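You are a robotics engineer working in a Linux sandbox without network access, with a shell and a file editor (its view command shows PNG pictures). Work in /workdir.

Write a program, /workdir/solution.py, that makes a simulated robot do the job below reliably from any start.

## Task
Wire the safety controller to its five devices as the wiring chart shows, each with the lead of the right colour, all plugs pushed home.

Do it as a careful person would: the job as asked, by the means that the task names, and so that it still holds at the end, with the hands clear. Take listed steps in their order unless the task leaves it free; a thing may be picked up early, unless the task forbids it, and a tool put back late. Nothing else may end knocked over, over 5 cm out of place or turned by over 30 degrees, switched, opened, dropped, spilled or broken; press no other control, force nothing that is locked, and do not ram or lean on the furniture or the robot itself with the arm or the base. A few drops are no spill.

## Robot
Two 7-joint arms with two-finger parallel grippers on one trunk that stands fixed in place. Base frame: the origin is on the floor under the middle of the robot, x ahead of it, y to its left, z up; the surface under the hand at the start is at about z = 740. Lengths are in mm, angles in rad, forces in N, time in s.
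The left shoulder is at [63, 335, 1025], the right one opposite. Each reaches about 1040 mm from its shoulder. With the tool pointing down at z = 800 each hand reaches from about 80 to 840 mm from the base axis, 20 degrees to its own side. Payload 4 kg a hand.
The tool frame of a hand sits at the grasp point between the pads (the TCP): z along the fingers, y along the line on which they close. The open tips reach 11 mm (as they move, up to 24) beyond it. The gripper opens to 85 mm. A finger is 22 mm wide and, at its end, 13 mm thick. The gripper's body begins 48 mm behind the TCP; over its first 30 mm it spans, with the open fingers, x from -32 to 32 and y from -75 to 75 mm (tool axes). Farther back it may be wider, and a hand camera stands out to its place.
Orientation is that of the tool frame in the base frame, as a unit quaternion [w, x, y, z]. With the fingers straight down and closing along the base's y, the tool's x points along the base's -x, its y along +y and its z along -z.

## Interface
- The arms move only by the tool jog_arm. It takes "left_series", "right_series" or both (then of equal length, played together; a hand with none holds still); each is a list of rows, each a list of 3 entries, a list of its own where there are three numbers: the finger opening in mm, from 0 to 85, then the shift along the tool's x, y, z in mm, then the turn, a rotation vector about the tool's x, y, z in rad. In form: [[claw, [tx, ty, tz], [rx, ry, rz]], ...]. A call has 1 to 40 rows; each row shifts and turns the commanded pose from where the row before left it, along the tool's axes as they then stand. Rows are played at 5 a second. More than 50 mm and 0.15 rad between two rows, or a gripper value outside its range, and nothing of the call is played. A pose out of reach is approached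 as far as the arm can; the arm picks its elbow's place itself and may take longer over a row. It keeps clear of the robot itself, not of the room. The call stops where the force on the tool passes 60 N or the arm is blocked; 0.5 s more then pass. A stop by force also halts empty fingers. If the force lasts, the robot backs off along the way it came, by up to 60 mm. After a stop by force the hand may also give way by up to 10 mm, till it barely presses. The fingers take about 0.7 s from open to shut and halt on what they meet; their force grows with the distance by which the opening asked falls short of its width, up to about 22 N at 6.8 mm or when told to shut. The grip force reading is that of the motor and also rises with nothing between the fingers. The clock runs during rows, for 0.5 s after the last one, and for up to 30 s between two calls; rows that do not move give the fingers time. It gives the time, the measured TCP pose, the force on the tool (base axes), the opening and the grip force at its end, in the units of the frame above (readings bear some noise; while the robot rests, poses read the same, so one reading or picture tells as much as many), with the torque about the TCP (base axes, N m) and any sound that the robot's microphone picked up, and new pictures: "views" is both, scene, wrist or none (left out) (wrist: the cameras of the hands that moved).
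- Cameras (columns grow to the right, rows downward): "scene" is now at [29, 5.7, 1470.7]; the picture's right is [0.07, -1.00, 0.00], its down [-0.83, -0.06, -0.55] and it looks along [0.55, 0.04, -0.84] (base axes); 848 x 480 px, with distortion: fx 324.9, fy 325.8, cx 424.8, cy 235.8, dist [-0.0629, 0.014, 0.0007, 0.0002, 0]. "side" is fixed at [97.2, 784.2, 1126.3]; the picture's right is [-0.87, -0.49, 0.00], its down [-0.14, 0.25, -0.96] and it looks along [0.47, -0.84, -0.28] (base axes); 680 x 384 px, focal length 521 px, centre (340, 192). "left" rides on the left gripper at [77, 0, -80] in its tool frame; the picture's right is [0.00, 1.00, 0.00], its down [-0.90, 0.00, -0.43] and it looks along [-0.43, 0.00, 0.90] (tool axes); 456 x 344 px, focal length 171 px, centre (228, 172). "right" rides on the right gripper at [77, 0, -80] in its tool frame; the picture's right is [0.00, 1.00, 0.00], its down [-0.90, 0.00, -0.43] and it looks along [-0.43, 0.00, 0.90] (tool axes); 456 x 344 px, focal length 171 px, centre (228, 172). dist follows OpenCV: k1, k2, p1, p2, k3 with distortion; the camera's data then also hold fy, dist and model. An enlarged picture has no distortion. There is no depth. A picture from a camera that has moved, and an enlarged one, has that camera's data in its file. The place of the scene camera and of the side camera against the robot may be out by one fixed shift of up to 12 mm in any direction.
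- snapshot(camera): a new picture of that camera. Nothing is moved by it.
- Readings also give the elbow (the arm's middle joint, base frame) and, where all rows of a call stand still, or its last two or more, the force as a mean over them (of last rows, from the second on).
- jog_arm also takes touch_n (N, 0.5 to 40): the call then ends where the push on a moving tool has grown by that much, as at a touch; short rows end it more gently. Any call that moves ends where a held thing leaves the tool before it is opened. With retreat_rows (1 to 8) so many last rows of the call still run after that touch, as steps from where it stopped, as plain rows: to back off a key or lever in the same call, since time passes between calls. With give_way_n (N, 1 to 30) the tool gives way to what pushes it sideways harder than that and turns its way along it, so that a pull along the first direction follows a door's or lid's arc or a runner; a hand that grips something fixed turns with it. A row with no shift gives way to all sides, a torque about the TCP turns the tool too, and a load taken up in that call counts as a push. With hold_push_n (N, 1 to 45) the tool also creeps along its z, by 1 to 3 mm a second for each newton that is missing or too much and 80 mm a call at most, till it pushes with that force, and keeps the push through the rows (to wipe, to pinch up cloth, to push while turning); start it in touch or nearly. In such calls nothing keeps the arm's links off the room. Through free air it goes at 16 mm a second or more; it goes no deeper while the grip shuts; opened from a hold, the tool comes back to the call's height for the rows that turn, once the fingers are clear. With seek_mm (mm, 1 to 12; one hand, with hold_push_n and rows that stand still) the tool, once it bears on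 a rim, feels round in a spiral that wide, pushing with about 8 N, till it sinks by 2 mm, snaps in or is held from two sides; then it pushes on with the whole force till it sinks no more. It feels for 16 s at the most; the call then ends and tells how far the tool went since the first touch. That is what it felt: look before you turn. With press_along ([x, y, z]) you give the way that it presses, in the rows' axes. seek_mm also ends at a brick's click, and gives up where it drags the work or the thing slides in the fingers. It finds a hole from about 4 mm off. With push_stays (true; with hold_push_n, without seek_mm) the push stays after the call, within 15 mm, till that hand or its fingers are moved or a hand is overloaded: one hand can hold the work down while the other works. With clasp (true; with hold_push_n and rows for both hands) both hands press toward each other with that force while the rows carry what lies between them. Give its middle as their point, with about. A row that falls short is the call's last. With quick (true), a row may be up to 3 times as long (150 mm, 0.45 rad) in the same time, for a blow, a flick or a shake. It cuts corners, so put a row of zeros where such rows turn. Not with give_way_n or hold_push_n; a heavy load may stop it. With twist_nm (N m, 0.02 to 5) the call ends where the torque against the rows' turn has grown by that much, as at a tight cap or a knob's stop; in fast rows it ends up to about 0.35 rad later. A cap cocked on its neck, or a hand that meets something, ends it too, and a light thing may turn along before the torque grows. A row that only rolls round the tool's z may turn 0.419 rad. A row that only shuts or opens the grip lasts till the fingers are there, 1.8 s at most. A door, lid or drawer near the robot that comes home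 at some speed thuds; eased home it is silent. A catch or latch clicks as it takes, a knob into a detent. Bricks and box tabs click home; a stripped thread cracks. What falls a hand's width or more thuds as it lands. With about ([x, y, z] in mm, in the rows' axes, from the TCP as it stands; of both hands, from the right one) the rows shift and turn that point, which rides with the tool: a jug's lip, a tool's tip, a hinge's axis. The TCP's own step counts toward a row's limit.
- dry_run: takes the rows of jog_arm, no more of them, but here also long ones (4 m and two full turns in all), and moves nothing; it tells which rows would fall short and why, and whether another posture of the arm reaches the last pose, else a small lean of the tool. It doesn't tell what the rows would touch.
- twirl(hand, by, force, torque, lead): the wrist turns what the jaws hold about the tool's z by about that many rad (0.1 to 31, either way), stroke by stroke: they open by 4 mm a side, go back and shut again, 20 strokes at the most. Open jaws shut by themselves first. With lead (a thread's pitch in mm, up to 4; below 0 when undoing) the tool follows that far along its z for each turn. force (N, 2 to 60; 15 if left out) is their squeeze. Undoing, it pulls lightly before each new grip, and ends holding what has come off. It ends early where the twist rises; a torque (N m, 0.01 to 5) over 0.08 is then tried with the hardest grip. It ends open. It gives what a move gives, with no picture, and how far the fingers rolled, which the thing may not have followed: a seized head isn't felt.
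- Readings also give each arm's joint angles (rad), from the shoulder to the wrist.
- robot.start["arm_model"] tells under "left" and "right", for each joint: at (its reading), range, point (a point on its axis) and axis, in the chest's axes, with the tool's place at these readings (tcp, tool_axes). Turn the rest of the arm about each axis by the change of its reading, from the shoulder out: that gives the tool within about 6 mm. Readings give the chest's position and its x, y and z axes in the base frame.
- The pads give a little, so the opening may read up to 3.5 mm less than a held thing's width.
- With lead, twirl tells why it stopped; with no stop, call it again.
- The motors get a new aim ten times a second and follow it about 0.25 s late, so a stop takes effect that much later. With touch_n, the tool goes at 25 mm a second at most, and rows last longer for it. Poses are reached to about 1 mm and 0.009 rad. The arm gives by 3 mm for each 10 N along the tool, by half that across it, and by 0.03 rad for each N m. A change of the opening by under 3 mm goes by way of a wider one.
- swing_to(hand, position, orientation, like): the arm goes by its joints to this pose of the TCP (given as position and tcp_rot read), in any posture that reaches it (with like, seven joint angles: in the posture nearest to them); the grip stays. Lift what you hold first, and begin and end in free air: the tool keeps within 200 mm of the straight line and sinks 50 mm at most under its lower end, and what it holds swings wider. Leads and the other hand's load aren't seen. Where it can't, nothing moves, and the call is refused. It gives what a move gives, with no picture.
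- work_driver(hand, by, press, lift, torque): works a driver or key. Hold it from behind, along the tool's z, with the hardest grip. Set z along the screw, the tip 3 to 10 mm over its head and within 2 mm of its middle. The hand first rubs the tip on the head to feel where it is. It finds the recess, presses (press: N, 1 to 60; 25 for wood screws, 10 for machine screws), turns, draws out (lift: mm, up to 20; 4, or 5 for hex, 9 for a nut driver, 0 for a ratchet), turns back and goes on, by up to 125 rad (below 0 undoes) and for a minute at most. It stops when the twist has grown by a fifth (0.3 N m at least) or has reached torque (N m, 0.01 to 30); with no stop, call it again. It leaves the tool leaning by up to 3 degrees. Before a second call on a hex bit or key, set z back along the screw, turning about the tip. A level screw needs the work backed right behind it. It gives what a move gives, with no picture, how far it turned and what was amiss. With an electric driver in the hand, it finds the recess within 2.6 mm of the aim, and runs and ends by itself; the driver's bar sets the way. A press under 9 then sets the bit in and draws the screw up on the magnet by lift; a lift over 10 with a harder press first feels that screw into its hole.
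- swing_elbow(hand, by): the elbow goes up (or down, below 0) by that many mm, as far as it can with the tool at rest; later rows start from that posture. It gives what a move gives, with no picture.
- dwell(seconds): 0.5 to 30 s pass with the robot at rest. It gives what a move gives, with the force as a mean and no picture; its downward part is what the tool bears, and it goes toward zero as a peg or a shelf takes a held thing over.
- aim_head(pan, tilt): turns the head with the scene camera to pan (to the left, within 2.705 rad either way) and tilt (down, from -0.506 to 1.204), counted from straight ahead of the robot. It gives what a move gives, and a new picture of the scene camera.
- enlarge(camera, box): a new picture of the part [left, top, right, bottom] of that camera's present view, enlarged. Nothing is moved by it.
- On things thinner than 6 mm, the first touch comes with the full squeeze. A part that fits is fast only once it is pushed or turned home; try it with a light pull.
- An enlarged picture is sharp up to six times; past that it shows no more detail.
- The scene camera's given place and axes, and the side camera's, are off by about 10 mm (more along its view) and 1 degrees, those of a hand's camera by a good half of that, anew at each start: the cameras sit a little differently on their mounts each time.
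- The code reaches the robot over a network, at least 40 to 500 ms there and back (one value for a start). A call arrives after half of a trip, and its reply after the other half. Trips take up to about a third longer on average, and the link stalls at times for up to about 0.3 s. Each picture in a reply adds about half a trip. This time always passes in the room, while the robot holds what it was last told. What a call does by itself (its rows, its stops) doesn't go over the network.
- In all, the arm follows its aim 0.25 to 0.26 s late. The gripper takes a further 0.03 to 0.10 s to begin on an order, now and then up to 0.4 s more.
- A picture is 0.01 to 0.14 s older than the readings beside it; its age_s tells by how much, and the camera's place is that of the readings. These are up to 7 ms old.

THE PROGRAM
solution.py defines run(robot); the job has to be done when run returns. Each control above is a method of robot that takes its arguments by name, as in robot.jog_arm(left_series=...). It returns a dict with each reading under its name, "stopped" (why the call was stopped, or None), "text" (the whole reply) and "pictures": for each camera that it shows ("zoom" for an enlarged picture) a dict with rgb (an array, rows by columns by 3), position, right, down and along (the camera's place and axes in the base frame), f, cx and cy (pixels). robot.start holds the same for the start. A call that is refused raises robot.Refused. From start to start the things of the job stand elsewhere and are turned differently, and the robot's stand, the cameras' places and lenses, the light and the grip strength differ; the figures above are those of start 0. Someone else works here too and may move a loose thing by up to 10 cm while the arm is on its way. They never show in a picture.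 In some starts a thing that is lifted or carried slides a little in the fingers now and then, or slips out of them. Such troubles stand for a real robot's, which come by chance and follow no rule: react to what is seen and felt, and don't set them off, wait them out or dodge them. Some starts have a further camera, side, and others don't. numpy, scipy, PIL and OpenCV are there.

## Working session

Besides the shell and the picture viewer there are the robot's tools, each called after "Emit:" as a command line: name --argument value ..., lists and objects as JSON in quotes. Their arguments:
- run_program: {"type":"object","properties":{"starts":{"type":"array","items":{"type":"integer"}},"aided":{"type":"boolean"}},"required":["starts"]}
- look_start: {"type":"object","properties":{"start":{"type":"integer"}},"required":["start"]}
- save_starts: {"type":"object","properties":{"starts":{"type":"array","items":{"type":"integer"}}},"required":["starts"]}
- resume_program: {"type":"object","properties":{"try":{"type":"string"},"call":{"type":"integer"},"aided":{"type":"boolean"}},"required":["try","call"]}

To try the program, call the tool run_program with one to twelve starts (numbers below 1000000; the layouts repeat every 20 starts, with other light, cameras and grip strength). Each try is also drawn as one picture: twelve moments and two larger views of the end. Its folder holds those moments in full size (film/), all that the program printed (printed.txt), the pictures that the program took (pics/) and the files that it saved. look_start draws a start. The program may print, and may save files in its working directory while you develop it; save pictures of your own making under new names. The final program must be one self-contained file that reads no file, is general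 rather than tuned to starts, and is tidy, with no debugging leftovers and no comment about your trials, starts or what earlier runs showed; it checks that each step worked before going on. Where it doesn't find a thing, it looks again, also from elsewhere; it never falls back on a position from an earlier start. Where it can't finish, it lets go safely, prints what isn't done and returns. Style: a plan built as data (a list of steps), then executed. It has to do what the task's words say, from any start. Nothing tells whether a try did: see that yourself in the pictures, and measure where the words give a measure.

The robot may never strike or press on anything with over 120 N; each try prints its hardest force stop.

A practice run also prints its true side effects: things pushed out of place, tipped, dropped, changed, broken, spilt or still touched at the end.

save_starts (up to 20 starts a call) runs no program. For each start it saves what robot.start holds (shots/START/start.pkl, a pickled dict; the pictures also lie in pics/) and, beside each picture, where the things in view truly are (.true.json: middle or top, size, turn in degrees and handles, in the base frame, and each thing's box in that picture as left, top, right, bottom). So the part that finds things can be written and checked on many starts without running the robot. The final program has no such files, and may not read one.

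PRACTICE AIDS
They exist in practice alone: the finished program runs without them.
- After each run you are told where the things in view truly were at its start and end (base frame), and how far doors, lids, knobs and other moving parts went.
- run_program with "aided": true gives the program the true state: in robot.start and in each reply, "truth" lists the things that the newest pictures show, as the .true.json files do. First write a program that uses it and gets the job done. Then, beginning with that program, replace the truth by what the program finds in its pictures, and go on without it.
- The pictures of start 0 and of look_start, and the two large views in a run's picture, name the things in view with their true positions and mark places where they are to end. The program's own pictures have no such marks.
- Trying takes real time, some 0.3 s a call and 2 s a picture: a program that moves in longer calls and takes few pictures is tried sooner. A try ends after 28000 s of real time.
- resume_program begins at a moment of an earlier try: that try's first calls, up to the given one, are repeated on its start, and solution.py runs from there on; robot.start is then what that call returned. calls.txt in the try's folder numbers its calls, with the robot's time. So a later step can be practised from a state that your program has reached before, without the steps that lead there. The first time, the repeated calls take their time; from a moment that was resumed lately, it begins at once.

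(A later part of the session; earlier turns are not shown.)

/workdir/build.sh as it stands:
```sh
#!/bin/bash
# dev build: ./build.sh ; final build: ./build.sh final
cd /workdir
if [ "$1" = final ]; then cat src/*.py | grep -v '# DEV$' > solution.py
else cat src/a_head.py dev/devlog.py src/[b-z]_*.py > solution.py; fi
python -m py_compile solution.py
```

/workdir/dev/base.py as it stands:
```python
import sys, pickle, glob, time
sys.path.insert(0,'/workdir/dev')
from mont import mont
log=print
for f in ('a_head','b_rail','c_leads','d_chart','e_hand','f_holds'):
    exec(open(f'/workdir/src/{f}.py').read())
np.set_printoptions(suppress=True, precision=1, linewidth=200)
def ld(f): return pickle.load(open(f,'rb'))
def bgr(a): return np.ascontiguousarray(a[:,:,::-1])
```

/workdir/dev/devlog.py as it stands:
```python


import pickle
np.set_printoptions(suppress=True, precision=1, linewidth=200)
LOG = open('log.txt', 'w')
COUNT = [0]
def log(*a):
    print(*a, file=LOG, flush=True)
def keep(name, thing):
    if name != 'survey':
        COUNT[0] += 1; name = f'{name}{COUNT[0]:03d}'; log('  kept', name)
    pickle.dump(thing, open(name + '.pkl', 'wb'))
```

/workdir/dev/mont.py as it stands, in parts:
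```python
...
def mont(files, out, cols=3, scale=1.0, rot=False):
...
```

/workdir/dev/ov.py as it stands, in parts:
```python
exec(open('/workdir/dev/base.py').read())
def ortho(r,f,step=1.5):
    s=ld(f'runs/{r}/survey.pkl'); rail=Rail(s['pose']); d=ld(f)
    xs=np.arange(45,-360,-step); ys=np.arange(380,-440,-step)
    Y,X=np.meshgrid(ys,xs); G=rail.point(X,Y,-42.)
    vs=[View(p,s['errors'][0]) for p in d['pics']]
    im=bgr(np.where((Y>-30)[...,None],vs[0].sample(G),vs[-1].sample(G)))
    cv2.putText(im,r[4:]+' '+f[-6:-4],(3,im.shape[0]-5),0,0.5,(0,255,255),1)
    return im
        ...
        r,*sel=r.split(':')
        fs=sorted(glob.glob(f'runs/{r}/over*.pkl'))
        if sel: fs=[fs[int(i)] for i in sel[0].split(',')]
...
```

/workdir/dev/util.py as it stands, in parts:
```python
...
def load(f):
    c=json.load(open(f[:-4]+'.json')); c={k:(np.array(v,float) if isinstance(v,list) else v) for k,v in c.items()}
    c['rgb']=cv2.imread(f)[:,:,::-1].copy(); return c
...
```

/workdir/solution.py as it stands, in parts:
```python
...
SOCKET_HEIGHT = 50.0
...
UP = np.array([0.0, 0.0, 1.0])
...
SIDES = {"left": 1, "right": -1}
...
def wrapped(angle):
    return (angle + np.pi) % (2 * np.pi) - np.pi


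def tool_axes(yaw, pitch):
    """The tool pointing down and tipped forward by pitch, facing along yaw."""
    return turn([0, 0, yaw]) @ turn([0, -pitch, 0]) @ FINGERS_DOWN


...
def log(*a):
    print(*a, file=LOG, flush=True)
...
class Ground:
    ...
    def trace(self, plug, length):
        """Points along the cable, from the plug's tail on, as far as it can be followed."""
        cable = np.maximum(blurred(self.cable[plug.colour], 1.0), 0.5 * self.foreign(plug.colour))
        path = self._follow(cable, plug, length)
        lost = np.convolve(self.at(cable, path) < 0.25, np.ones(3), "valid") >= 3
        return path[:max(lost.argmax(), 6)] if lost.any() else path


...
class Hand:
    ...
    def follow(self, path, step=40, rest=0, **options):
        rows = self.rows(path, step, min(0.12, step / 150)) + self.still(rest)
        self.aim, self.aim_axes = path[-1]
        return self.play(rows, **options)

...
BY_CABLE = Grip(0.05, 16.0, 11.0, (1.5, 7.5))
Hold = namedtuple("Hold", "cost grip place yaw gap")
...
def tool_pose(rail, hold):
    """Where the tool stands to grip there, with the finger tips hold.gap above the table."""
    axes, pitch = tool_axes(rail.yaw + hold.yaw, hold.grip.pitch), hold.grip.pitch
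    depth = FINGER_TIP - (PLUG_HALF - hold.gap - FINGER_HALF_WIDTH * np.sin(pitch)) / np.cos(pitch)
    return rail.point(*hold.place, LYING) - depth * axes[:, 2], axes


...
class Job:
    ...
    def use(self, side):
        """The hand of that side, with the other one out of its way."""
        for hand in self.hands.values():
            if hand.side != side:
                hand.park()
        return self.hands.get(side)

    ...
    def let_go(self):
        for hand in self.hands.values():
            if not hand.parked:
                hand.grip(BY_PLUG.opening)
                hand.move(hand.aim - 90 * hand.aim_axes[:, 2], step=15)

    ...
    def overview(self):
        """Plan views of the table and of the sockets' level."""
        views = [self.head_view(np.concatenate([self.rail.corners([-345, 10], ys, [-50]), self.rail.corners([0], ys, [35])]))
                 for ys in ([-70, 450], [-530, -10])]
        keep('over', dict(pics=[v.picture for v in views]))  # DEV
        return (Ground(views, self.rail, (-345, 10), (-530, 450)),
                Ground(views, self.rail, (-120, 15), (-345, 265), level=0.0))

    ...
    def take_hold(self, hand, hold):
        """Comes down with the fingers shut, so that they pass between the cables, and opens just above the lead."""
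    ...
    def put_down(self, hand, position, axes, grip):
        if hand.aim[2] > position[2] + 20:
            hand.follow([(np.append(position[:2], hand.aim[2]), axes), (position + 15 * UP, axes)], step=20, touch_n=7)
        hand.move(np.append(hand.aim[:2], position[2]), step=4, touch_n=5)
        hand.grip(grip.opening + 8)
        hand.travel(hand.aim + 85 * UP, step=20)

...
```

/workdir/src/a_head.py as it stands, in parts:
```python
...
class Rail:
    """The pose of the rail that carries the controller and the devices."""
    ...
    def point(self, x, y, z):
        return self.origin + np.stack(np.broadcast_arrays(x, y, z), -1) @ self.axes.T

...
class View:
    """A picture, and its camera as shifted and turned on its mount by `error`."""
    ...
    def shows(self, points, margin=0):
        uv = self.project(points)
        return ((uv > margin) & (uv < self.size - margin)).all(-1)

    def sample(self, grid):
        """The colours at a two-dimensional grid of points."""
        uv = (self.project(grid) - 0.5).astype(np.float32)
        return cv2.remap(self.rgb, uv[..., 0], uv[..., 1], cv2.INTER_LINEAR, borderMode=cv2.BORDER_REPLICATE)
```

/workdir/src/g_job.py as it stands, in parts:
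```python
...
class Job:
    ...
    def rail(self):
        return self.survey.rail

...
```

View /workdir/v/b.png

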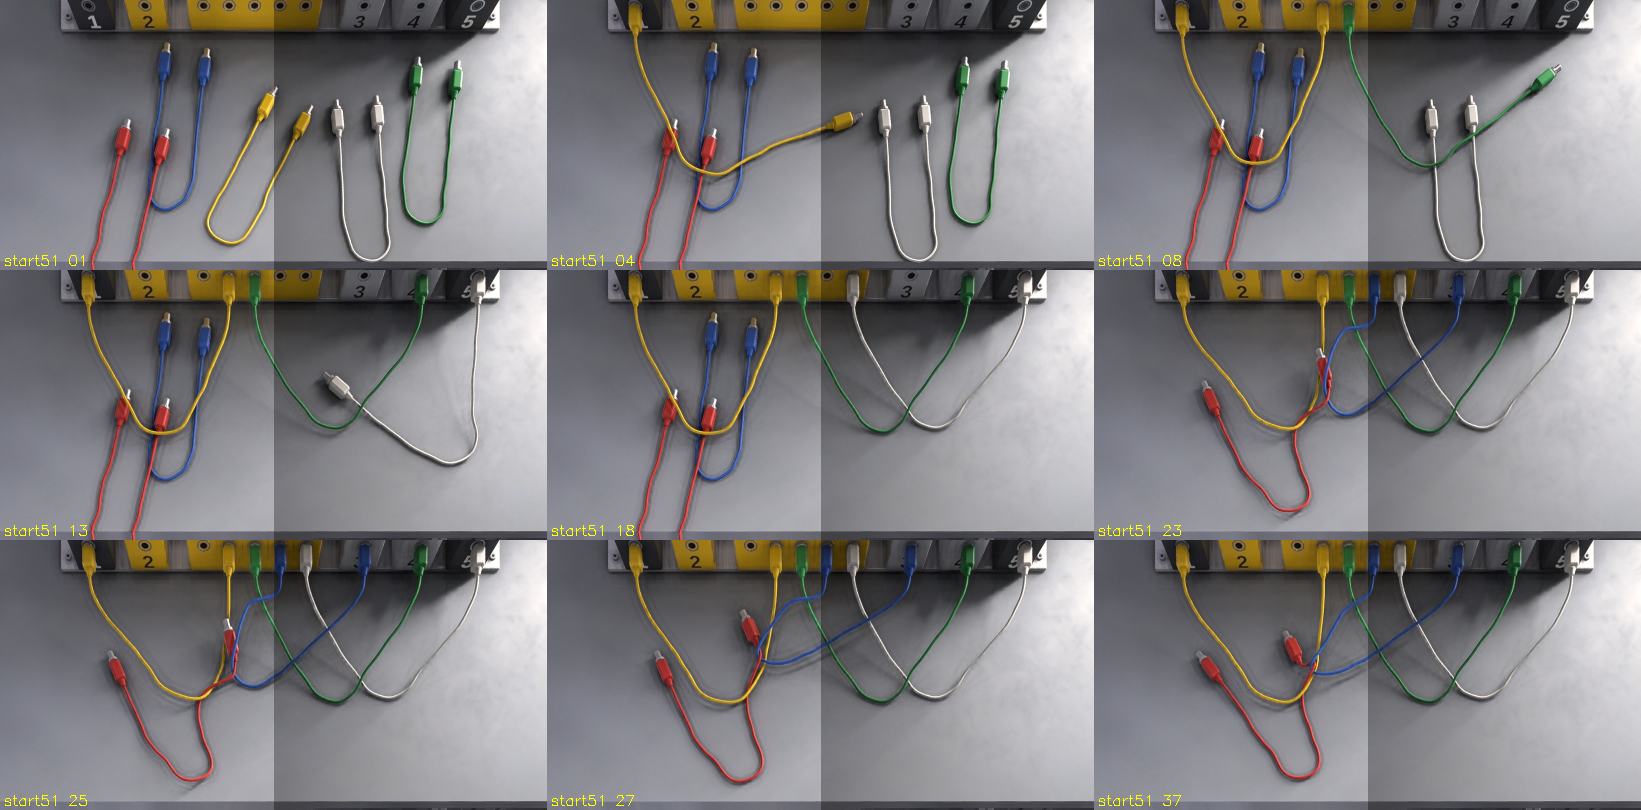

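```bash
cd /workdir; ls shots | tr '\n' ' '; echo; ls shots/0 shots/0/pics; python - <<'E'
import json,glob
d=json.load(open(glob.glob('shots/1/pics/*scene.true.json')[0])); print(json.dumps(d)[:2500])
E
cat dev/mont.py; cat src/b_rail.py | sed -n 1,140p
```

```text
0 1 10 11 12 13 14 15 16 17 18 19 2 3 4 5 6 7 8 9 
shots/0:
pics
start.pkl

shots/0/pics:
000_left.json
000_left.png
000_left.true.json
000_right.json
000_right.png
000_right.true.json
000_scene.json
000_scene.png
000_scene.true.json
000_side.json
000_side.png
000_side.true.json
{"time_s": 0.0, "things": [{"name": "red lead", "centre": [341.0, 176.0, 744.0], "corners": [[260.0, 177.0, 745.0], [266.0, 136.0, 746.0], [444.0, 175.0, 748.0], [431.0, 234.0, 748.0]], "top_z": 748.0, "box": [299, 252, 344, 326]}, {"name": "red plug", "centre": [455.0, 244.0, 748.0], "size": [16.0, 16.0, 56.0], "yaw": -68.0, "tilt": 90, "foot_top_z": [740.0, 756.0], "box": [290, 243, 300, 261]}, {"name": "red plug", "centre": [469.0, 182.0, 748.0], "size": [16.0, 16.0, 56.0], "yaw": -75.0, "tilt": 90, "foot_top_z": [740.0, 756.0], "box": [316, 234, 324, 252]}, {"name": "yellow lead", "centre": [372.0, 18.0, 743.0], "corners": [[291.0, 16.0, 743.0], [458.0, -35.0, 748.0], [479.0, 19.0, 748.0], [308.0, 63.0, 742.0]], "top_z": 748.0, "box": [369, 232, 405, 304]}, {"name": "yellow plug", "centre": [504.0, 13.0, 748.0], "size": [16.0, 16.0, 56.0], "yaw": -103.0, "tilt": 90, "foot_top_z": [740.0, 756.0], "box": [380, 214, 387, 233]}, {"name": "yellow plug", "centre": [483.0, -42.0, 748.0], "size": [16.0, 16.0, 56.0], "yaw": -106.0, "tilt": 90, "foot_top_z": [740.0, 756.0], "box": [401, 218, 409, 236]}, {"name": "green lead", "centre": [345.0, -271.0, 743.0], "corners": [[263.0, -276.0, 742.0], [273.0, -315.0, 742.0], [449.0, -274.0, 748.0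], [433.0, -216.0, 748.0]], "top_z": 748.0, "box": [473, 227, 530, 294]}, {"name": "green plug", "centre": [458.0, -209.0, 748.0], "size": [16.0, 16.0, 56.0], "yaw": -75.0, "tilt": 90, "foot_top_z": [740.0, 756.0], "box": [463, 218, 475, 235]}, {"name": "green plug", "centre": [474.0, -267.0, 748.0], "size": [16.0, 16.0, 56.0], "yaw": -75.0, "tilt": 90, "foot_top_z": [740.0, 756.0], "box": [482, 210, 494, 228]}, {"name": "blue lead", "centre": [331.0, 104.0, 745.0], "corners": [[253.0, 90.0, 745.0], [412.0, 75.0, 748.0], [447.0, 122.0, 748.0], [254.0, 134.0, 742.0]], "top_z": 749.0, "box": [336, 248, 371, 327]}, {"name": "blue plug", "centre": [473.0, 122.0, 748.0], "size": [16.0, 16.0, 56.0], "yaw": -89.0, "tilt": 90, "foot_top_z": [740.0, 756.0], "box": [339, 230, 347, 248]}, {"name": "blue plug", "centre": [437.0, 79.0, 748.0], "size": [16.0, 16.0, 56.0], "yaw": -80.0, "tilt": 90, "foot_top_z": [740.0, 756.0], "box": [356, 239, 365, 258]}, {"name": "white lead", "centre": [355.0, -132.0, 743.0], "corners": [[277.0, -118.0, 742.0], [277.0, -162.0, 742.0], [458.0, -154.0, 748.0], [453.0, -94.0, 748.0]], "top_z": 748.0, "box": [426, 230, 470, 300]}, {"name": "white plug", "centre": [479.0, -92.0, 748.0], "size": [16.0, 16.0, 56
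import sys, cv2, numpy as np
def mont(files, out, cols=3, scale=1.0, rot=False):
    ims=[]
    for f in files:
        a=cv2.imread(f) if isinstance(f,str) else f
        if rot and a.shape[1]==456: a=a[::-1,::-1].copy()
        if scale!=1: a=cv2.resize(a,None,fx=scale,fy=scale,interpolation=cv2.INTER_AREA if scale<1 else cv2.INTER_CUBIC)
        if isinstance(f,str): cv2.putText(a,f.split('/')[-1][:-4],(3,14),0,0.45,(0,255,255),1)
        ims.append(a)
    h=max(a.shape[0] for a in ims); w=max(a.shape[1] for a in ims)
    rows=(len(ims)+cols-1)//cols
    M=np.zeros((rows*h,cols*w,3),np.uint8)
    for i,a in enumerate(ims): M[i//cols*h:i//cols*h+a.shape[0], i%cols*w:i%cols*w+a.shape[1]]=a
    cv2.imwrite(out,M)
if __name__=='__main__':
    mont(sys.argv[4:],sys.argv[1],int(sys.argv[2]),float(sys.argv[3]),True)


# ---------------------------------------------------------------- the rail and the cameras

FACE_SCALE = 3
CAMERAS = ("scene", "left", "right")
MOUNT_SPREAD = np.array([[10, 10, 15, 0.02, 0.02, 0.02]] + [[6, 6, 12, 0.01, 0.01, 0.01]] * 2)


def round_pattern(radius, bright):
    steps = np.arange(-radius * FACE_SCALE, radius * FACE_SCALE + 1) / FACE_SCALE
    pattern = bright(np.hypot(*np.meshgrid(steps, steps))).astype(np.float32)
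    return cv2.GaussianBlur(pattern, (0, 0), 0.6 * FACE_SCALE, borderType=cv2.BORDER_REPLICATE)


HOLE = round_pattern(7, lambda r: r > 4.7)
RING = round_pattern(12, lambda r: (r > 7.2) & (r < 9.7))


def face_picture(view, rail, y, z, half_width, half_height, scale=FACE_SCALE):
    """A grey picture of the devices' front around (y, z), as seen square on."""
    ys = y - np.arange(-half_width * scale, half_width * scale + 1) / scale
    zs = z - np.arange(-half_height * scale, half_height * scale + 1) / scale
    return view.sample(rail.point(0.0, *np.meshgrid(ys, zs)))[..., :2].mean(-1).astype(np.float32)


def pattern_match(view, rail, pattern, y, z, half_width, half_height):
    radius = len(pattern) // 2 // FACE_SCALE
    picture = face_picture(view, rail, y, z, half_width + radius, half_height + radius)
    return cv2.matchTemplate(picture, pattern, cv2.TM_CCOEFF_NORMED)


def summit(score):
    """The best score, and its (y, z) from the middle of the map."""
    i, j = np.add(np.unravel_index(score[1:-1, 1:-1].argmax(), np.subtract(score.shape, 2)), 1)
    fine = [np.clip((a - c) / min(2 * (a - 2 * b + c), -1e-6), -0.5, 0.5)
            for a, b, c in (score[i, j - 1:j + 2], score[i - 1:i + 2, j])]
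    return score[i, j], ((np.array(score.shape[::-1]) - 1) / 2 - [j, i] - fine) / FACE_SCALE


def controller_guess(view):
    """A rough rail pose from the largest yellow patch, or None."""
    hue, saturation, value = cv2.split(cv2.cvtColor(view.rgb, cv2.COLOR_RGB2HSV))
    mask = ((hue > 14) & (hue < 38) & (saturation > 110) & (value > 35)).astype(np.uint8)
    mask = cv2.morphologyEx(mask, cv2.MORPH_CLOSE, np.ones((3, 3)))
    mask = cv2.morphologyEx(mask, cv2.MORPH_OPEN, np.ones((7, 7)))
    count, labels, stats, middles = cv2.connectedComponentsWithStats(mask)
    if count < 2:
        return None
    best = 1 + stats[1:, cv2.CC_STAT_AREA].argmax()
    level = TABLE_Z + 75
    outline = np.array([view.hit(p, level)[:2] for p in cv2.convexHull(cv2.findNonZero(
        (labels == best).astype(np.uint8)))[:, 0]], np.float32)
    box = cv2.boxPoints(cv2.minAreaRect(outline))
    side = max(box[1] - box[0], box[2] - box[1], key=np.linalg.norm)
    if not 150 < np.linalg.norm(side) < 270:
        return None
    yaw = np.arctan(-side[0] / side[1])
    middle = view.hit(middles[best], level) - 22 * heading(yaw)
    return Rail([middle[0], middle[1], TABLE_Z + SOCKET_HEIGHT, yaw])


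def socket_row_shift(view, rail, reach=60):
    """How far (x, y, z) the whole row of sockets is seen from where it was expected."""
    best = []
    width = 2 * reach * FACE_SCALE + 1
    starts = ((SOCKET_Y[1] - SOCKET_Y[1:-1]) * FACE_SCALE).astype(int)
    middle, half = (SOCKET_Y[1] + SOCKET_Y[-2]) / 2, (SOCKET_Y[1] - SOCKET_Y[-2]) / 2
    for depth in range(-30, 31, 6):
        moved = Rail([*rail.point(depth, 0.0, 0.0), rail.yaw])
        score = np.clip(pattern_match(view, moved, HOLE, middle, 0, half + reach, reach), 0, 1) ** 3
        score = cv2.GaussianBlur(cv2.dilate(score, np.ones((11, 11))), (0, 0), 3)
        total, shift = summit(sum(score[:, s:s + width] for s in starts))
        best.append((total, depth, *shift))
    return np.array(max(best)[1:])


def sockets_seen(view, rail, reach):
    """{socket: pixel} for the empty sockets found within reach of their expected place."""
    found = {}
    for k, y in enumerate(SOCKET_Y):
        if view.shows(rail.socket(k), 12):
            pattern, least = (RING, 0.72) if k in DARK_FACES else (HOLE, 0.82)
            score, offset = summit(pattern_match(view, rail, pattern, y, 0.0, reach, reach))
            if score > least:
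                found[k] = view.project(rail.point(0.0, y + offset[0], offset[1]))
    return found


class Survey:
    """Fits the rail's pose and the cameras' mounting errors to the sockets seen in many pictures."""

    def __init__(self, rail):
        self.rail = rail
        self.errors = np.zeros((len(CAMERAS), 6))
        self.shots = []
        self.misfit = 0.0

    def view(self, camera, picture):
        return View(picture, self.errors[CAMERAS.index(camera)])

    def sightings(self, camera):
        return [len(found) for name, _, found in self.shots if name == camera]

    def add(self, camera, picture):
        view, rail = self.view(camera, picture), self.rail
        if not self.sightings(camera):
            rail = Rail([*rail.point(*socket_row_shift(view, rail)), rail.yaw])
        found = sockets_seen(view, rail, 9)
        if len(found) >= (2 if self.sightings(camera) else 7):
            self.shots.append((camera, picture, found))
            self._fit()

    def polish(self):
        self.shots = [(camera, picture, sockets_seen(self.view(camera, picture), self.rail, 3))
                      for camera, picture, _ in self.shots]
        self.shots = [shot for shot in self.shots if shot[2]]
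        self._fit()

    def _misses(self, x):
        rail, errors = Rail(x[:4]), x[4:].reshape(-1, 6)
        misses = []
        for camera, picture, found in self.shots:
            view = View(picture, errors[CAMERAS.index(camera)])
            points = rail.point(0.0, SOCKET_Y[list(found)], 0.0)
            mm = np.linalg.norm(points - view.position, axis=1, keepdims=True) / view.f
            misses.append(((view.project(points) - list(found.values())) * mm).ravel()
                          / (0.6 if camera == "scene" else 0.3))
        return np.concatenate(misses)

    def _fit(self):
        def cost(x):
            height = (x[2] - TABLE_Z - SOCKET_HEIGHT) / 1.0
            return np.concatenate([self._misses(x), x[4:] / MOUNT_SPREAD.ravel(), [height]])

        scale = np.concatenate([[1, 1, 1, 0.005], MOUNT_SPREAD.ravel() / 5])
        x = least_squares(cost, np.concatenate([self.rail.pose, self.errors.ravel()]), loss="soft_l1",
                          x_scale=scale, ftol=1e-5, max_nfev=40).x
        self.rail, self.errors = Rail(x[:4]), x[4:].reshape(-1, 6)
        self.misfit = np.median(np.abs(self._misses(x)))
```

```bash
cd /workdir; cat > dev/wide.py <<'E'
# usage: wide.py RUN_START ... : first overview over the whole table
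exec(open('/workdir/dev/base.py').read())
def wide(r,i=0,step=2.6):
    s=ld(f'runs/{r}/survey.pkl'); rail=Rail(s['pose']); d=ld(sorted(glob.glob(f'runs/{r}/over*.pkl'))[i])
    xs=np.arange(60,-480,-step); ys=np.arange(500,-580,-step)
    Y,X=np.meshgrid(ys,xs); G=rail.point(X,Y,-46.)
    full=View(s['full'],s['errors'][0]); im=full.sample(G)
    for p in d['pics']:
        v=View(p,s['errors'][0]); m=v.shows(G,1); im[m]=v.sample(G)[m]
    im=bgr(im)
    for y in (350,-430): cv2.line(im,(int((500-y)/step),int(100/step)),(int((500-y)/step),int(400/step)),(255,0,255),1)
    cv2.putText(im,r[4:]+' %d %d %.0f'%(rail.pose[0],rail.pose[1],rail.yaw*57.3),(3,im.shape[0]-5),0,0.45,(0,255,255),1)
    return im
if __name__=='__main__':
    mont([wide(r) for r in sys.argv[1:]],'v/b.png',4)
E
python dev/wide.py 014_start40 015_start41 015_start42 014_start43 015_start44 014_start45 014_start46 015_start47 015_start48 015_start49 015_start50 015_start51 015_start52 015_start53 015_start54 015_start55 011_start36 011_start37 009_start18 011_start39 2>&1 | tail -3
```

```text
(no output)
```

View /workdir/v/b.png

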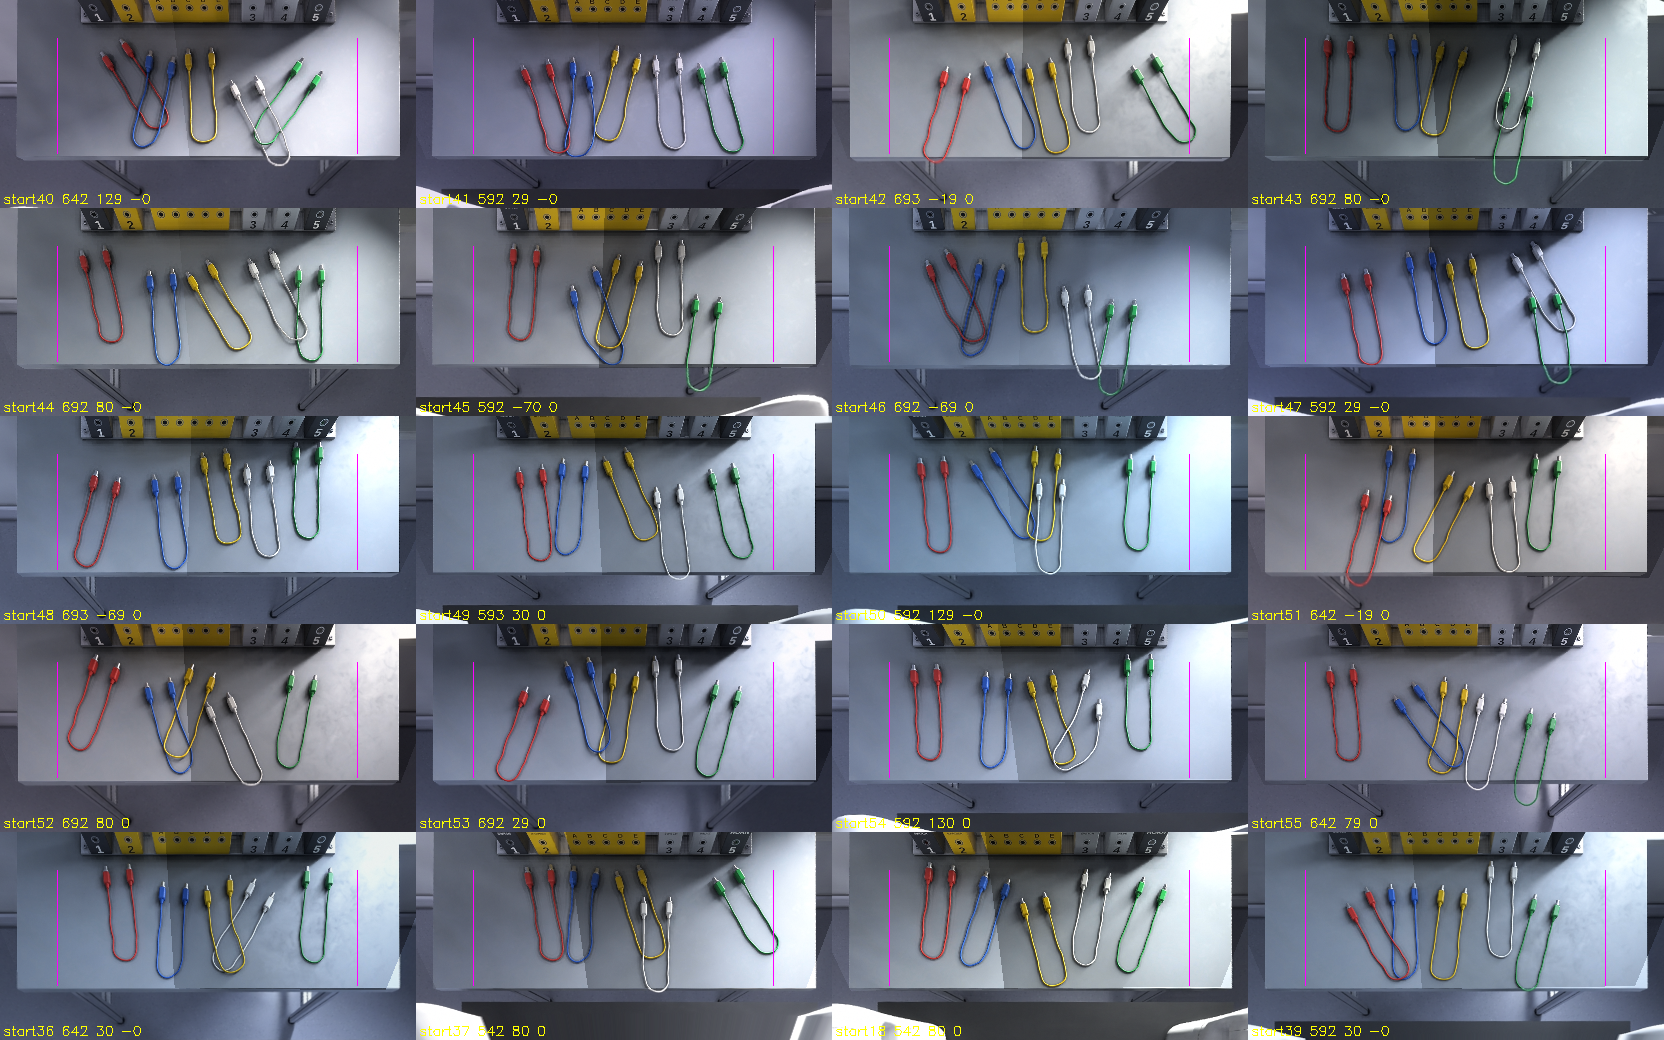

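```bash
cd /workdir; cp -r src src_015; cat > dev/exp1.py <<'E'


def run(robot):
    job = Job(robot)
    for a in (job.clear_hands, job.find_rail, job.measure_rail):
        a()
    rail = job.rail
    for colour, side, y in (('yellow', 'left', 380.0), ('white', 'right', -450.0)):
        table, _ = job.overview()
        plugs = table.plugs(colour)[:2]
        traces = [table.trace(p, 260.0) for p in plugs]
        log(colour, [(p.place, len(t), t[min(44, len(t) - 1)]) for p, t in zip(plugs, traces)])
        t = max(traces, key=len)
        i = min(44, len(t) - 3)
        dx, dy = t[i - 2] - t[i + 2]
        yaw = np.arctan2(dy, dx)
        if np.sin(yaw) * SIDES[side] < 0:
            yaw = wrapped(yaw + np.pi)
        hold = Hold(0, BY_CABLE._replace(opening=26.0), t[i], yaw, 0.5)
        hand = job.use(side)
        log('hold', hold)
        try:
            job.take_hold(hand, hold)
        except Trouble as e:
            log(e); job.let_go(); continue
        start, axes = tool_pose(rail, hold)
        square = tool_axes(rail.yaw + SIDES[side] * np.pi / 2, 0.05)
        P = (plugs[0].place + plugs[1].place) / 2
        def at(x, yy, h):
            return rail.point(x, yy, h + 20 - SOCKET_HEIGHT)
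        A = t[i]
        m = A + 0.3 * (P - A)
        hand.follow([(start + 40 * UP, axes), (at(*m, 180), axes)], step=25, rest=3, views='both')
        hand.follow([(at(-200, P[1], 310), square)], step=25, rest=3, views='both')
        hand.follow([(at(-200, y, 310), square)], step=25, rest=3, views='both')
        hand.follow([(at(-160, y, 300), square), (at(-175, y, 225), square)], step=20, rest=1, views='both')
        hand.follow([(at(-260, y, 130), square), (at(-310, y, 40), square), (at(-335, y, 10), square)], step=20, rest=1, views='both')
        job.put_down(hand, *tool_pose(rail, hold._replace(place=np.array([-335.0, y]), yaw=SIDES[side] * np.pi / 2)), BY_CABLE)
    table, _ = job.overview()
    for colour in ('yellow', 'white'):
        log(colour, table.plugs(colour)[:2])
E
./build.sh; cat dev/exp1.py >> solution.py
```

```text
(no output)
```

Emit:
run_program --starts '[48,42,0]'

```text
start 48: the program ran to its end; ended at 152 s after 56 calls; force stops 0; side effects: none; picture: runs/016_start48/film.png
truly, at the start (base frame, mm): red lead middle [450.0, 191.0, 743.0]; red plug middle [580.0, 186.0, 748.0], turned -105.0 degrees; red plug middle [564.0, 128.0, 748.0], turned -105.0 degrees; yellow lead middle [508.0, -152.0, 743.0]; yellow plug middle [626.0, -98.0, 748.0], turned -79.0 degrees; yellow plug middle [637.0, -157.0, 748.0], turned -79.0 degrees; green lead middle [526.0, -366.0, 743.0]; green plug middle [652.0, -336.0, 748.0], turned -90.0 degrees; green plug middle [652.0, -396.0, 748.0], turned -90.0 degrees; blue lead middle [447.0, -17.0, 743.0]; blue plug middle [569.0, 28.0, 748.0], turned -83.0 degrees; blue plug middle [576.0, -31.0, 748.0], turned -83.0 degrees; white lead middle [477.0, -256.0, 743.0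]; white plug middle [598.0, -209.0, 748.0], turned -83.0 degrees; white plug middle [605.0, -269.0, 748.0], turned -83.0 degrees
truly, at the end (base frame, mm): red lead middle [450.0, 191.0, 743.0]; red plug middle [580.0, 186.0, 748.0], turned -105.0 degrees; red plug middle [564.0, 128.0, 748.0], turned -105.0 degrees; yellow lead middle [427.0, 300.0, 751.0]; yellow plug middle [530.0, 321.0, 748.0], turned -131.0 degrees; yellow plug middle [552.0, 312.0, 748.0], turned -65.0 degrees; green lead middle [526.0, -366.0, 743.0]; green plug middle [652.0, -336.0, 748.0], turned -90.0 degrees; green plug middle [652.0, -396.0, 748.0], turned -90.0 degrees; blue lead middle [447.0, -17.0, 743.0]; blue plug middle [569.0, 28.0, 748.0], turned -83.0 degrees; blue plug middle [576.0, -31.0, 748.0], turned -83.0 degrees; white lead middle [375.0, -578.0, 674.0]; white plug middle [351.0, -592.0, 480.0], turned 93.0 degrees; white plug middle [424.0, -428.0, 748.0], turned -83.0 degrees

start 42: the program ran to its end; ended at 153 s after 56 calls; force stops 0; side effects: none; picture: runs/016_start42/film.png
truly, at the start (base frame, mm): red lead middle [421.0, 196.0, 743.0]; red plug middle [550.0, 189.0, 748.0], turned -107.0 degrees; red plug middle [533.0, 131.0, 748.0], turned -107.0 degrees; yellow lead middle [442.0, -91.0, 743.0]; yellow plug middle [557.0, -32.0, 748.0], turned -76.0 degrees; yellow plug middle [572.0, -90.0, 748.0], turned -76.0 degrees; green lead middle [464.0, -404.0, 743.0]; green plug middle [555.0, -312.0, 748.0], turned -58.0 degrees; green plug middle [587.0, -363.0, 748.0], turned -58.0 degrees; blue lead middle [456.0, 2.0, 743.0]; blue plug middle [563.0, 75.0, 748.0], turned -69.0 degrees; blue plug middle [585.0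, 19.0, 748.0], turned -69.0 degrees; white lead middle [499.0, -177.0, 743.0]; white plug middle [621.0, -131.0, 748.0], turned -83.0 degrees; white plug middle [628.0, -191.0, 748.0], turned -83.0 degrees
truly, at the end (base frame, mm): red lead middle [421.0, 196.0, 743.0]; red plug middle [550.0, 189.0, 748.0], turned -107.0 degrees; red plug middle [533.0, 131.0, 748.0], turned -107.0 degrees; yellow lead middle [442.0, 363.0, 744.0]; yellow plug middle [568.0, 361.0, 748.0], turned -107.0 degrees; yellow plug middle [564.0, 336.0, 748.0], turned -90.0 degrees; green lead middle [464.0, -404.0, 743.0]; green plug middle [555.0, -312.0, 748.0], turned -58.0 degrees; green plug middle [587.0, -363.0, 748.0], turned -58.0 degrees; blue lead middle [456.0, 2.0, 743.0]; blue plug middle [563.0, 75.0, 748.0], turned -69.0 degrees; blue plug middle [585.0, 19.0, 748.0], turned -69.0 degrees; white lead middle [434.0, -451.0, 745.0]; white plug middle [527.0, -450.0, 750.0], turned -151.0 degrees; white plug middle [561.0, -475.0, 748.0], turned -65.0 degrees

start 0: the program ran to its end; ended at 159 s after 56 calls; force stops 0; side effects: none; picture: runs/016_start0/film.png
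truly, at the start (base frame, mm): red lead middle [451.0, 256.0, 743.0]; red plug middle [540.0, 349.0, 748.0], turned -57.0 degrees; red plug middle [574.0, 299.0, 748.0], turned -55.0 degrees; yellow lead middle [420.0, 104.0, 743.0]; yellow plug middle [544.0, 140.0, 748.0], turned -87.0 degrees; yellow plug middle [547.0, 80.0, 748.0], turned -87.0 degrees; green lead middle [405.0, -91.0, 744.0]; green plug middle [525.0, -140.0, 748.0], turned -125.0 degrees; green plug middle [491.0, -189.0, 748.0], turned -124.0 degrees; blue lead middle [408.0, 240.0, 745.0]; blue plug middle [539.0, 241.0, 748.0], turned -98.0 degrees; blue plug middle [523.0, 184.0, 748.0], turned -101.0 degrees; white lead middle [357.0, -65.0, 745.0]; white plug middle [465.0, 21.0, 748.0], turned -64.0 degrees; white plug middle [477.0, -43.0, 748.0], turned -65.0 degrees
truly, at the end (base frame, mm): red lead middle [451.0, 256.0, 743.0]; red plug middle [540.0, 349.0, 748.0], turned -57.0 degrees; red plug middle [574.0, 299.0, 748.0], turned -55.0 degrees; yellow lead middle [366.0, 509.0, 747.0]; yellow plug middle [475.0, 506.0, 748.0], turned -117.0 degrees; yellow plug middle [491.0, 463.0, 748.0], turned -81.0 degrees; green lead middle [437.0, -61.0, 759.0]; green plug middle [539.0, -129.0, 748.0], turned -129.0 degrees; green plug middle [504.0, -173.0, 748.0], turned -101.0 degrees; blue lead middle [408.0, 240.0, 745.0]; blue plug middle [539.0, 241.0, 748.0], turned -98.0 degrees; blue plug middle [523.0, 184.0, 748.0], turned -101.0 degrees; white lead middle [371.0, -402.0, 653.0]; white plug middle [370.0, -414.0, 445.0], turned 72.0 degrees; white plug middle [427.0, -271.0, 748.0], turned 57.0 degrees
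```

```bash
cd /workdir; ls runs/016_start48/pics | tr '\n' ' '; grep -v dry runs/016_start48/log.txt | cut -c1-170 | tail -42
```

```text
000_left.json 000_left.png 000_right.json 000_right.png 000_scene.json 000_scene.png 000_side.json 000_side.png 006_scene.json 006_scene.png 007_zoom.json 007_zoom.png 008_left.json 008_left.png 010_left.json 010_left.png 011_left.json 011_left.png 013_left.json 013_left.png 014_left.json 014_left.png 019_right.json 019_right.png 020_right.json 020_right.png 022_right.json 022_right.png 023_right.json 023_right.png 025_right.json 025_right.png 029_zoom.json 029_zoom.png 030_zoom.json 030_zoom.png 038_left.json 038_left.png 038_scene.json 038_scene.png 039_left.json 039_left.png 039_scene.json 039_scene.png 040_left.json 040_left.png 040_scene.json 040_scene.png 041_left.json 041_left.png 041_scene.json 041_scene.png 042_left.json 042_left.png 042_scene.json 042_scene.png 049_zoom.json 049_zoom.png 050_zoom.json 050_zoom.png 058_right.json 058_right.png 058_scene.json 058_scene.png 059_right.json 059_right.png 059_scene.json 059_scene.png 060_right.json 060_right.png 060_scene.json 060_scene.png 061_right.json 061_right.png 061_scene.json 061_scene.png 062_right.json 062_right.png 062_scene.json 062_scene.png 069_zoom.json 069_zoom.png 070_zoom.json 070_zoom.png       right t 61.1 p [ 633.3 -220.2  849.5] F [-0.1, 0.6, 0.1] w 85.4 None [] 
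rail [693.1 -69.5 789.5   0.1] 0.29272967403741423 ['0123456789', '0123456789', '123456', '234567', '01234567', '012356', '0123456789', '345678', '234567', '123456789', '
      right t 65.1 p [ 329.3 -460.3 1079.6] F [0.5, 0.3, 0.0] w 85.4 None [] 
  kept over001
yellow [(array([-66.9, -29.1]), 53, array([-266.5, -109.9])), (array([-54.9, -87.9]), 53, array([-272.,  -84.]))]
hold Hold(cost=0, grip=Grip(pitch=0.05, opening=26.0, entry=11.0, widths=(1.5, 7.5)), place=array([-266.5, -109.9]), yaw=np.float64(2.1245329251994303), gap=0.5)
      left t 74.4 p [ 426.3 -180.5  839.3] F [-0.6, -1.0, -0.1] w 0.0 None [] 
      left t 77.8 p [ 427.2 -180.4  773.6] F [0.3, 0.1, -0.5] w 0.0 None [] 5
      left t 79.7 p [ 427.2 -180.4  774. ] F [0.4, -0.1, 0.1] w 26.1 None [] 
      left t 81.1 p [ 427.1 -180.3  764.2] F [-0.5, 1.1, 3.3] w 26.1 None [] 5
  down [-0.1  0.4 -0.3]
      left t 83.0 p [ 427.2 -180.8  764.5] F [-0.7, -0.3, 3.0] w 3.3 None [] 
      left t 86.0 p [ 487.6 -165.1  937.9] F [0.6, 0.1, -0.4] w 3.3 None [] 
      left t 88.8 p [ 493.4 -129.  1068.8] F [0.1, -0.7, -1.3] w 3.3 None [] 
      left t 94.1 p [ 492.   309.7 1068.6] F [0.0, -0.2, -0.5] w 3.3 None [] 
      left t 96.7 p [517.1 309.7 984.9] F [-0.4, 0.7, 0.4] w 3.3 None [] 
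      left t 100.9 p [357.3 309.3 768.6] F [-0.2, 0.4, -0.2] w 3.3 None [] 
      left t 102.3 p [357.7 309.6 765.2] F [0.4, 0.5, 4.6] w 3.3 None [] 5
      left t 104.0 p [357.6 309.7 764.4] F [0.0, -0.4, 0.6] w 24.0 None [] 
      left t 105.8 p [357.5 309.1 848.8] F [0.4, 0.5, -0.1] w 24.0 None [] 
      left t 109.1 p [ 331.5  459.5 1080. ] F [-0.1, -0.1, -0.7] w 24.0 None [] 
  kept over002
white [(array([ -93.6, -140.4]), 53, array([-300.6, -212.3])), (array([ -85.4, -200.3]), 53, array([-302.9, -186.2]))]
hold Hold(cost=0, grip=Grip(pitch=0.05, opening=26.0, entry=11.0, widths=(1.5, 7.5)), place=array([-300.6, -212.3]), yaw=np.float64(-0.9761786315477678), gap=0.5)
      right t 115.7 p [ 392.1 -281.8  839.2] F [-0.3, 1.1, -0.5] w 0.0 None [] 
      right t 119.1 p [ 392.3 -281.6  773.8] F [0.0, 0.1, 0.2] w 0.0 None [] 5
      right t 121.0 p [ 392.4 -281.6  774.1] F [0.3, -0.1, -0.3] w 26.0 None [] 
      right t 122.4 p [ 392.9 -281.6  764.1] F [0.2, -1.0, 1.3] w 26.0 None [] 5
  down [ 0.4  0.2 -0.4]
      right t 124.4 p [ 393.  -281.2  764.4] F [-0.6, -0.3, 3.4] w 3.1 None [] 
      right t 127.3 p [ 455.1 -270.2  939.7] F [0.3, -0.4, -0.4] w 3.1 None [] 
      right t 130.3 p [ 492.9 -239.9 1069. ] F [0.1, -0.2, -0.4] w 3.1 None [] 
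      right t 134.3 p [ 494.1 -519.3 1069.2] F [-1.0, 0.5, 0.1] w 3.1 None [] 
      right t 136.9 p [ 517.9 -519.6  984.6] F [0.0, -0.8, -0.3] w 3.1 None [] 
      right t 141.1 p [ 359.2 -520.7  769.1] F [1.3, -0.8, 0.4] w 3.1 None [] 
      right t 142.5 p [ 359.5 -520.9  765.2] F [-1.0, -0.3, 3.8] w 3.1 None [] 5
      right t 144.4 p [ 358.8 -520.7  764.3] F [-1.5, -0.7, 4.0] w 24.0 None [] 
      right t 146.2 p [ 359.6 -520.1  848.4] F [-0.6, -0.6, -1.0] w 24.0 None [] 
      right t 149.4 p [ 329.7 -459.3 1079. ] F [0.2, -0.4, -0.2] w 24.0 None [] 
  kept over003
yellow [Plug(colour='yellow', place=array([-166.4,  376.7]), yaw=np.float64(0.5635987755982947), score=np.float64(0.5010060947776561)), Plug(colour='yellow', place=array(
white [Plug(colour='white', place=array([ -44.7, -290.4]), yaw=np.float64(2.3089280275926223), score=np.float64(0.33509757063118567)), Plug(colour='white', place=array([-
```

View /workdir/runs/016_start48/film.png

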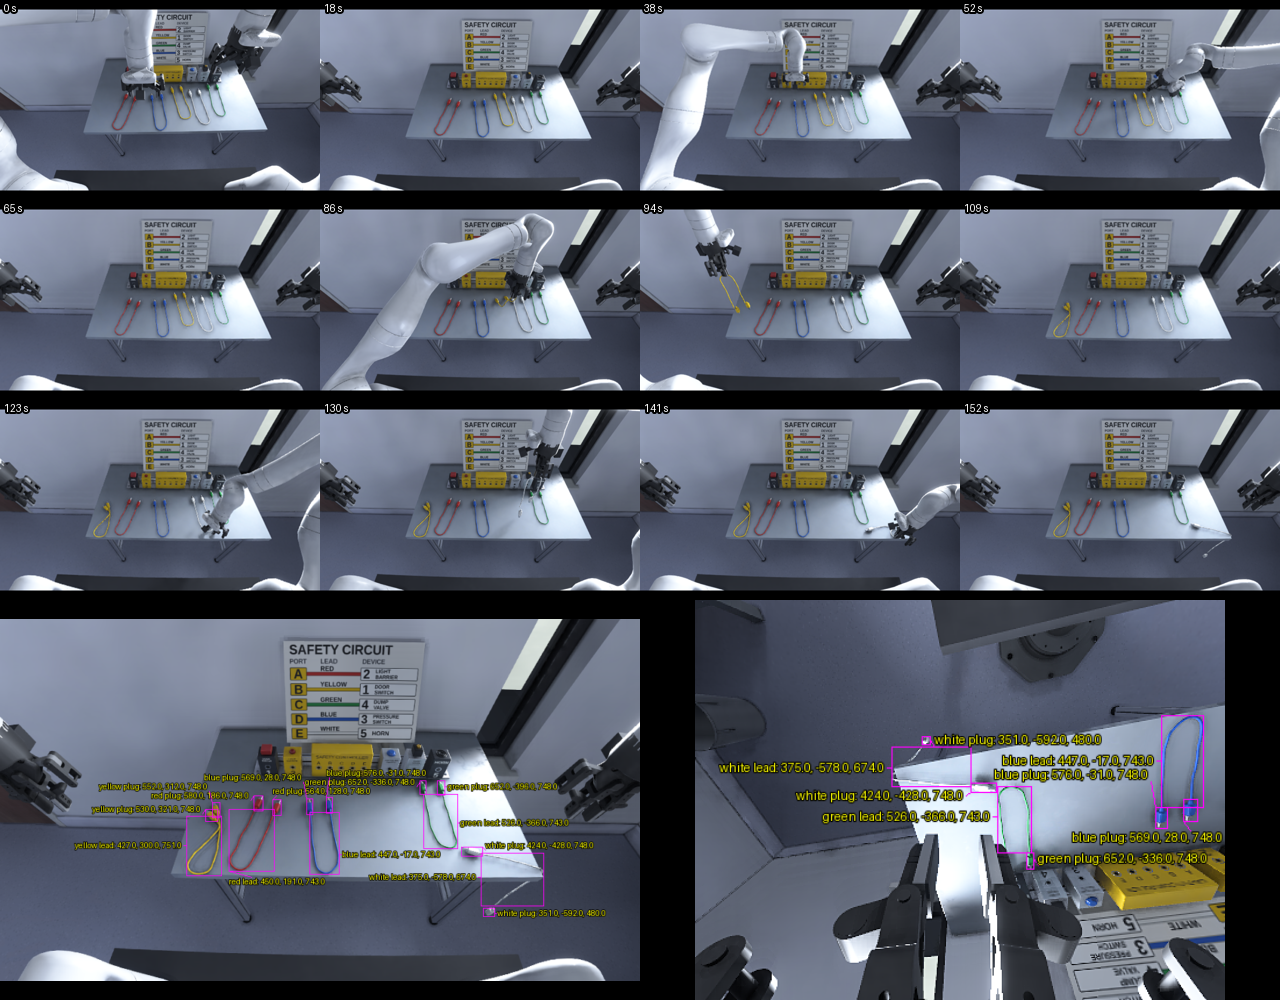

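```bash
cd /workdir; python - <<'E'
import sys,cv2,glob; sys.path.insert(0,'dev')
from mont import mont
ims=[]
for r in ('48','0'):
  fs=sorted(glob.glob(f'runs/016_start{r}/pics/*_scene.png'))[-10:]
  for i,f in enumerate(fs):
    a=cv2.imread(f)
    a=a[40:400,130:480] if i<5 else a[40:400,420:770]
    ims.append(cv2.resize(a,None,fx=0.9,fy=0.9))
mont(ims,'v/a.png',5)
E
```

```text
(no output)
```

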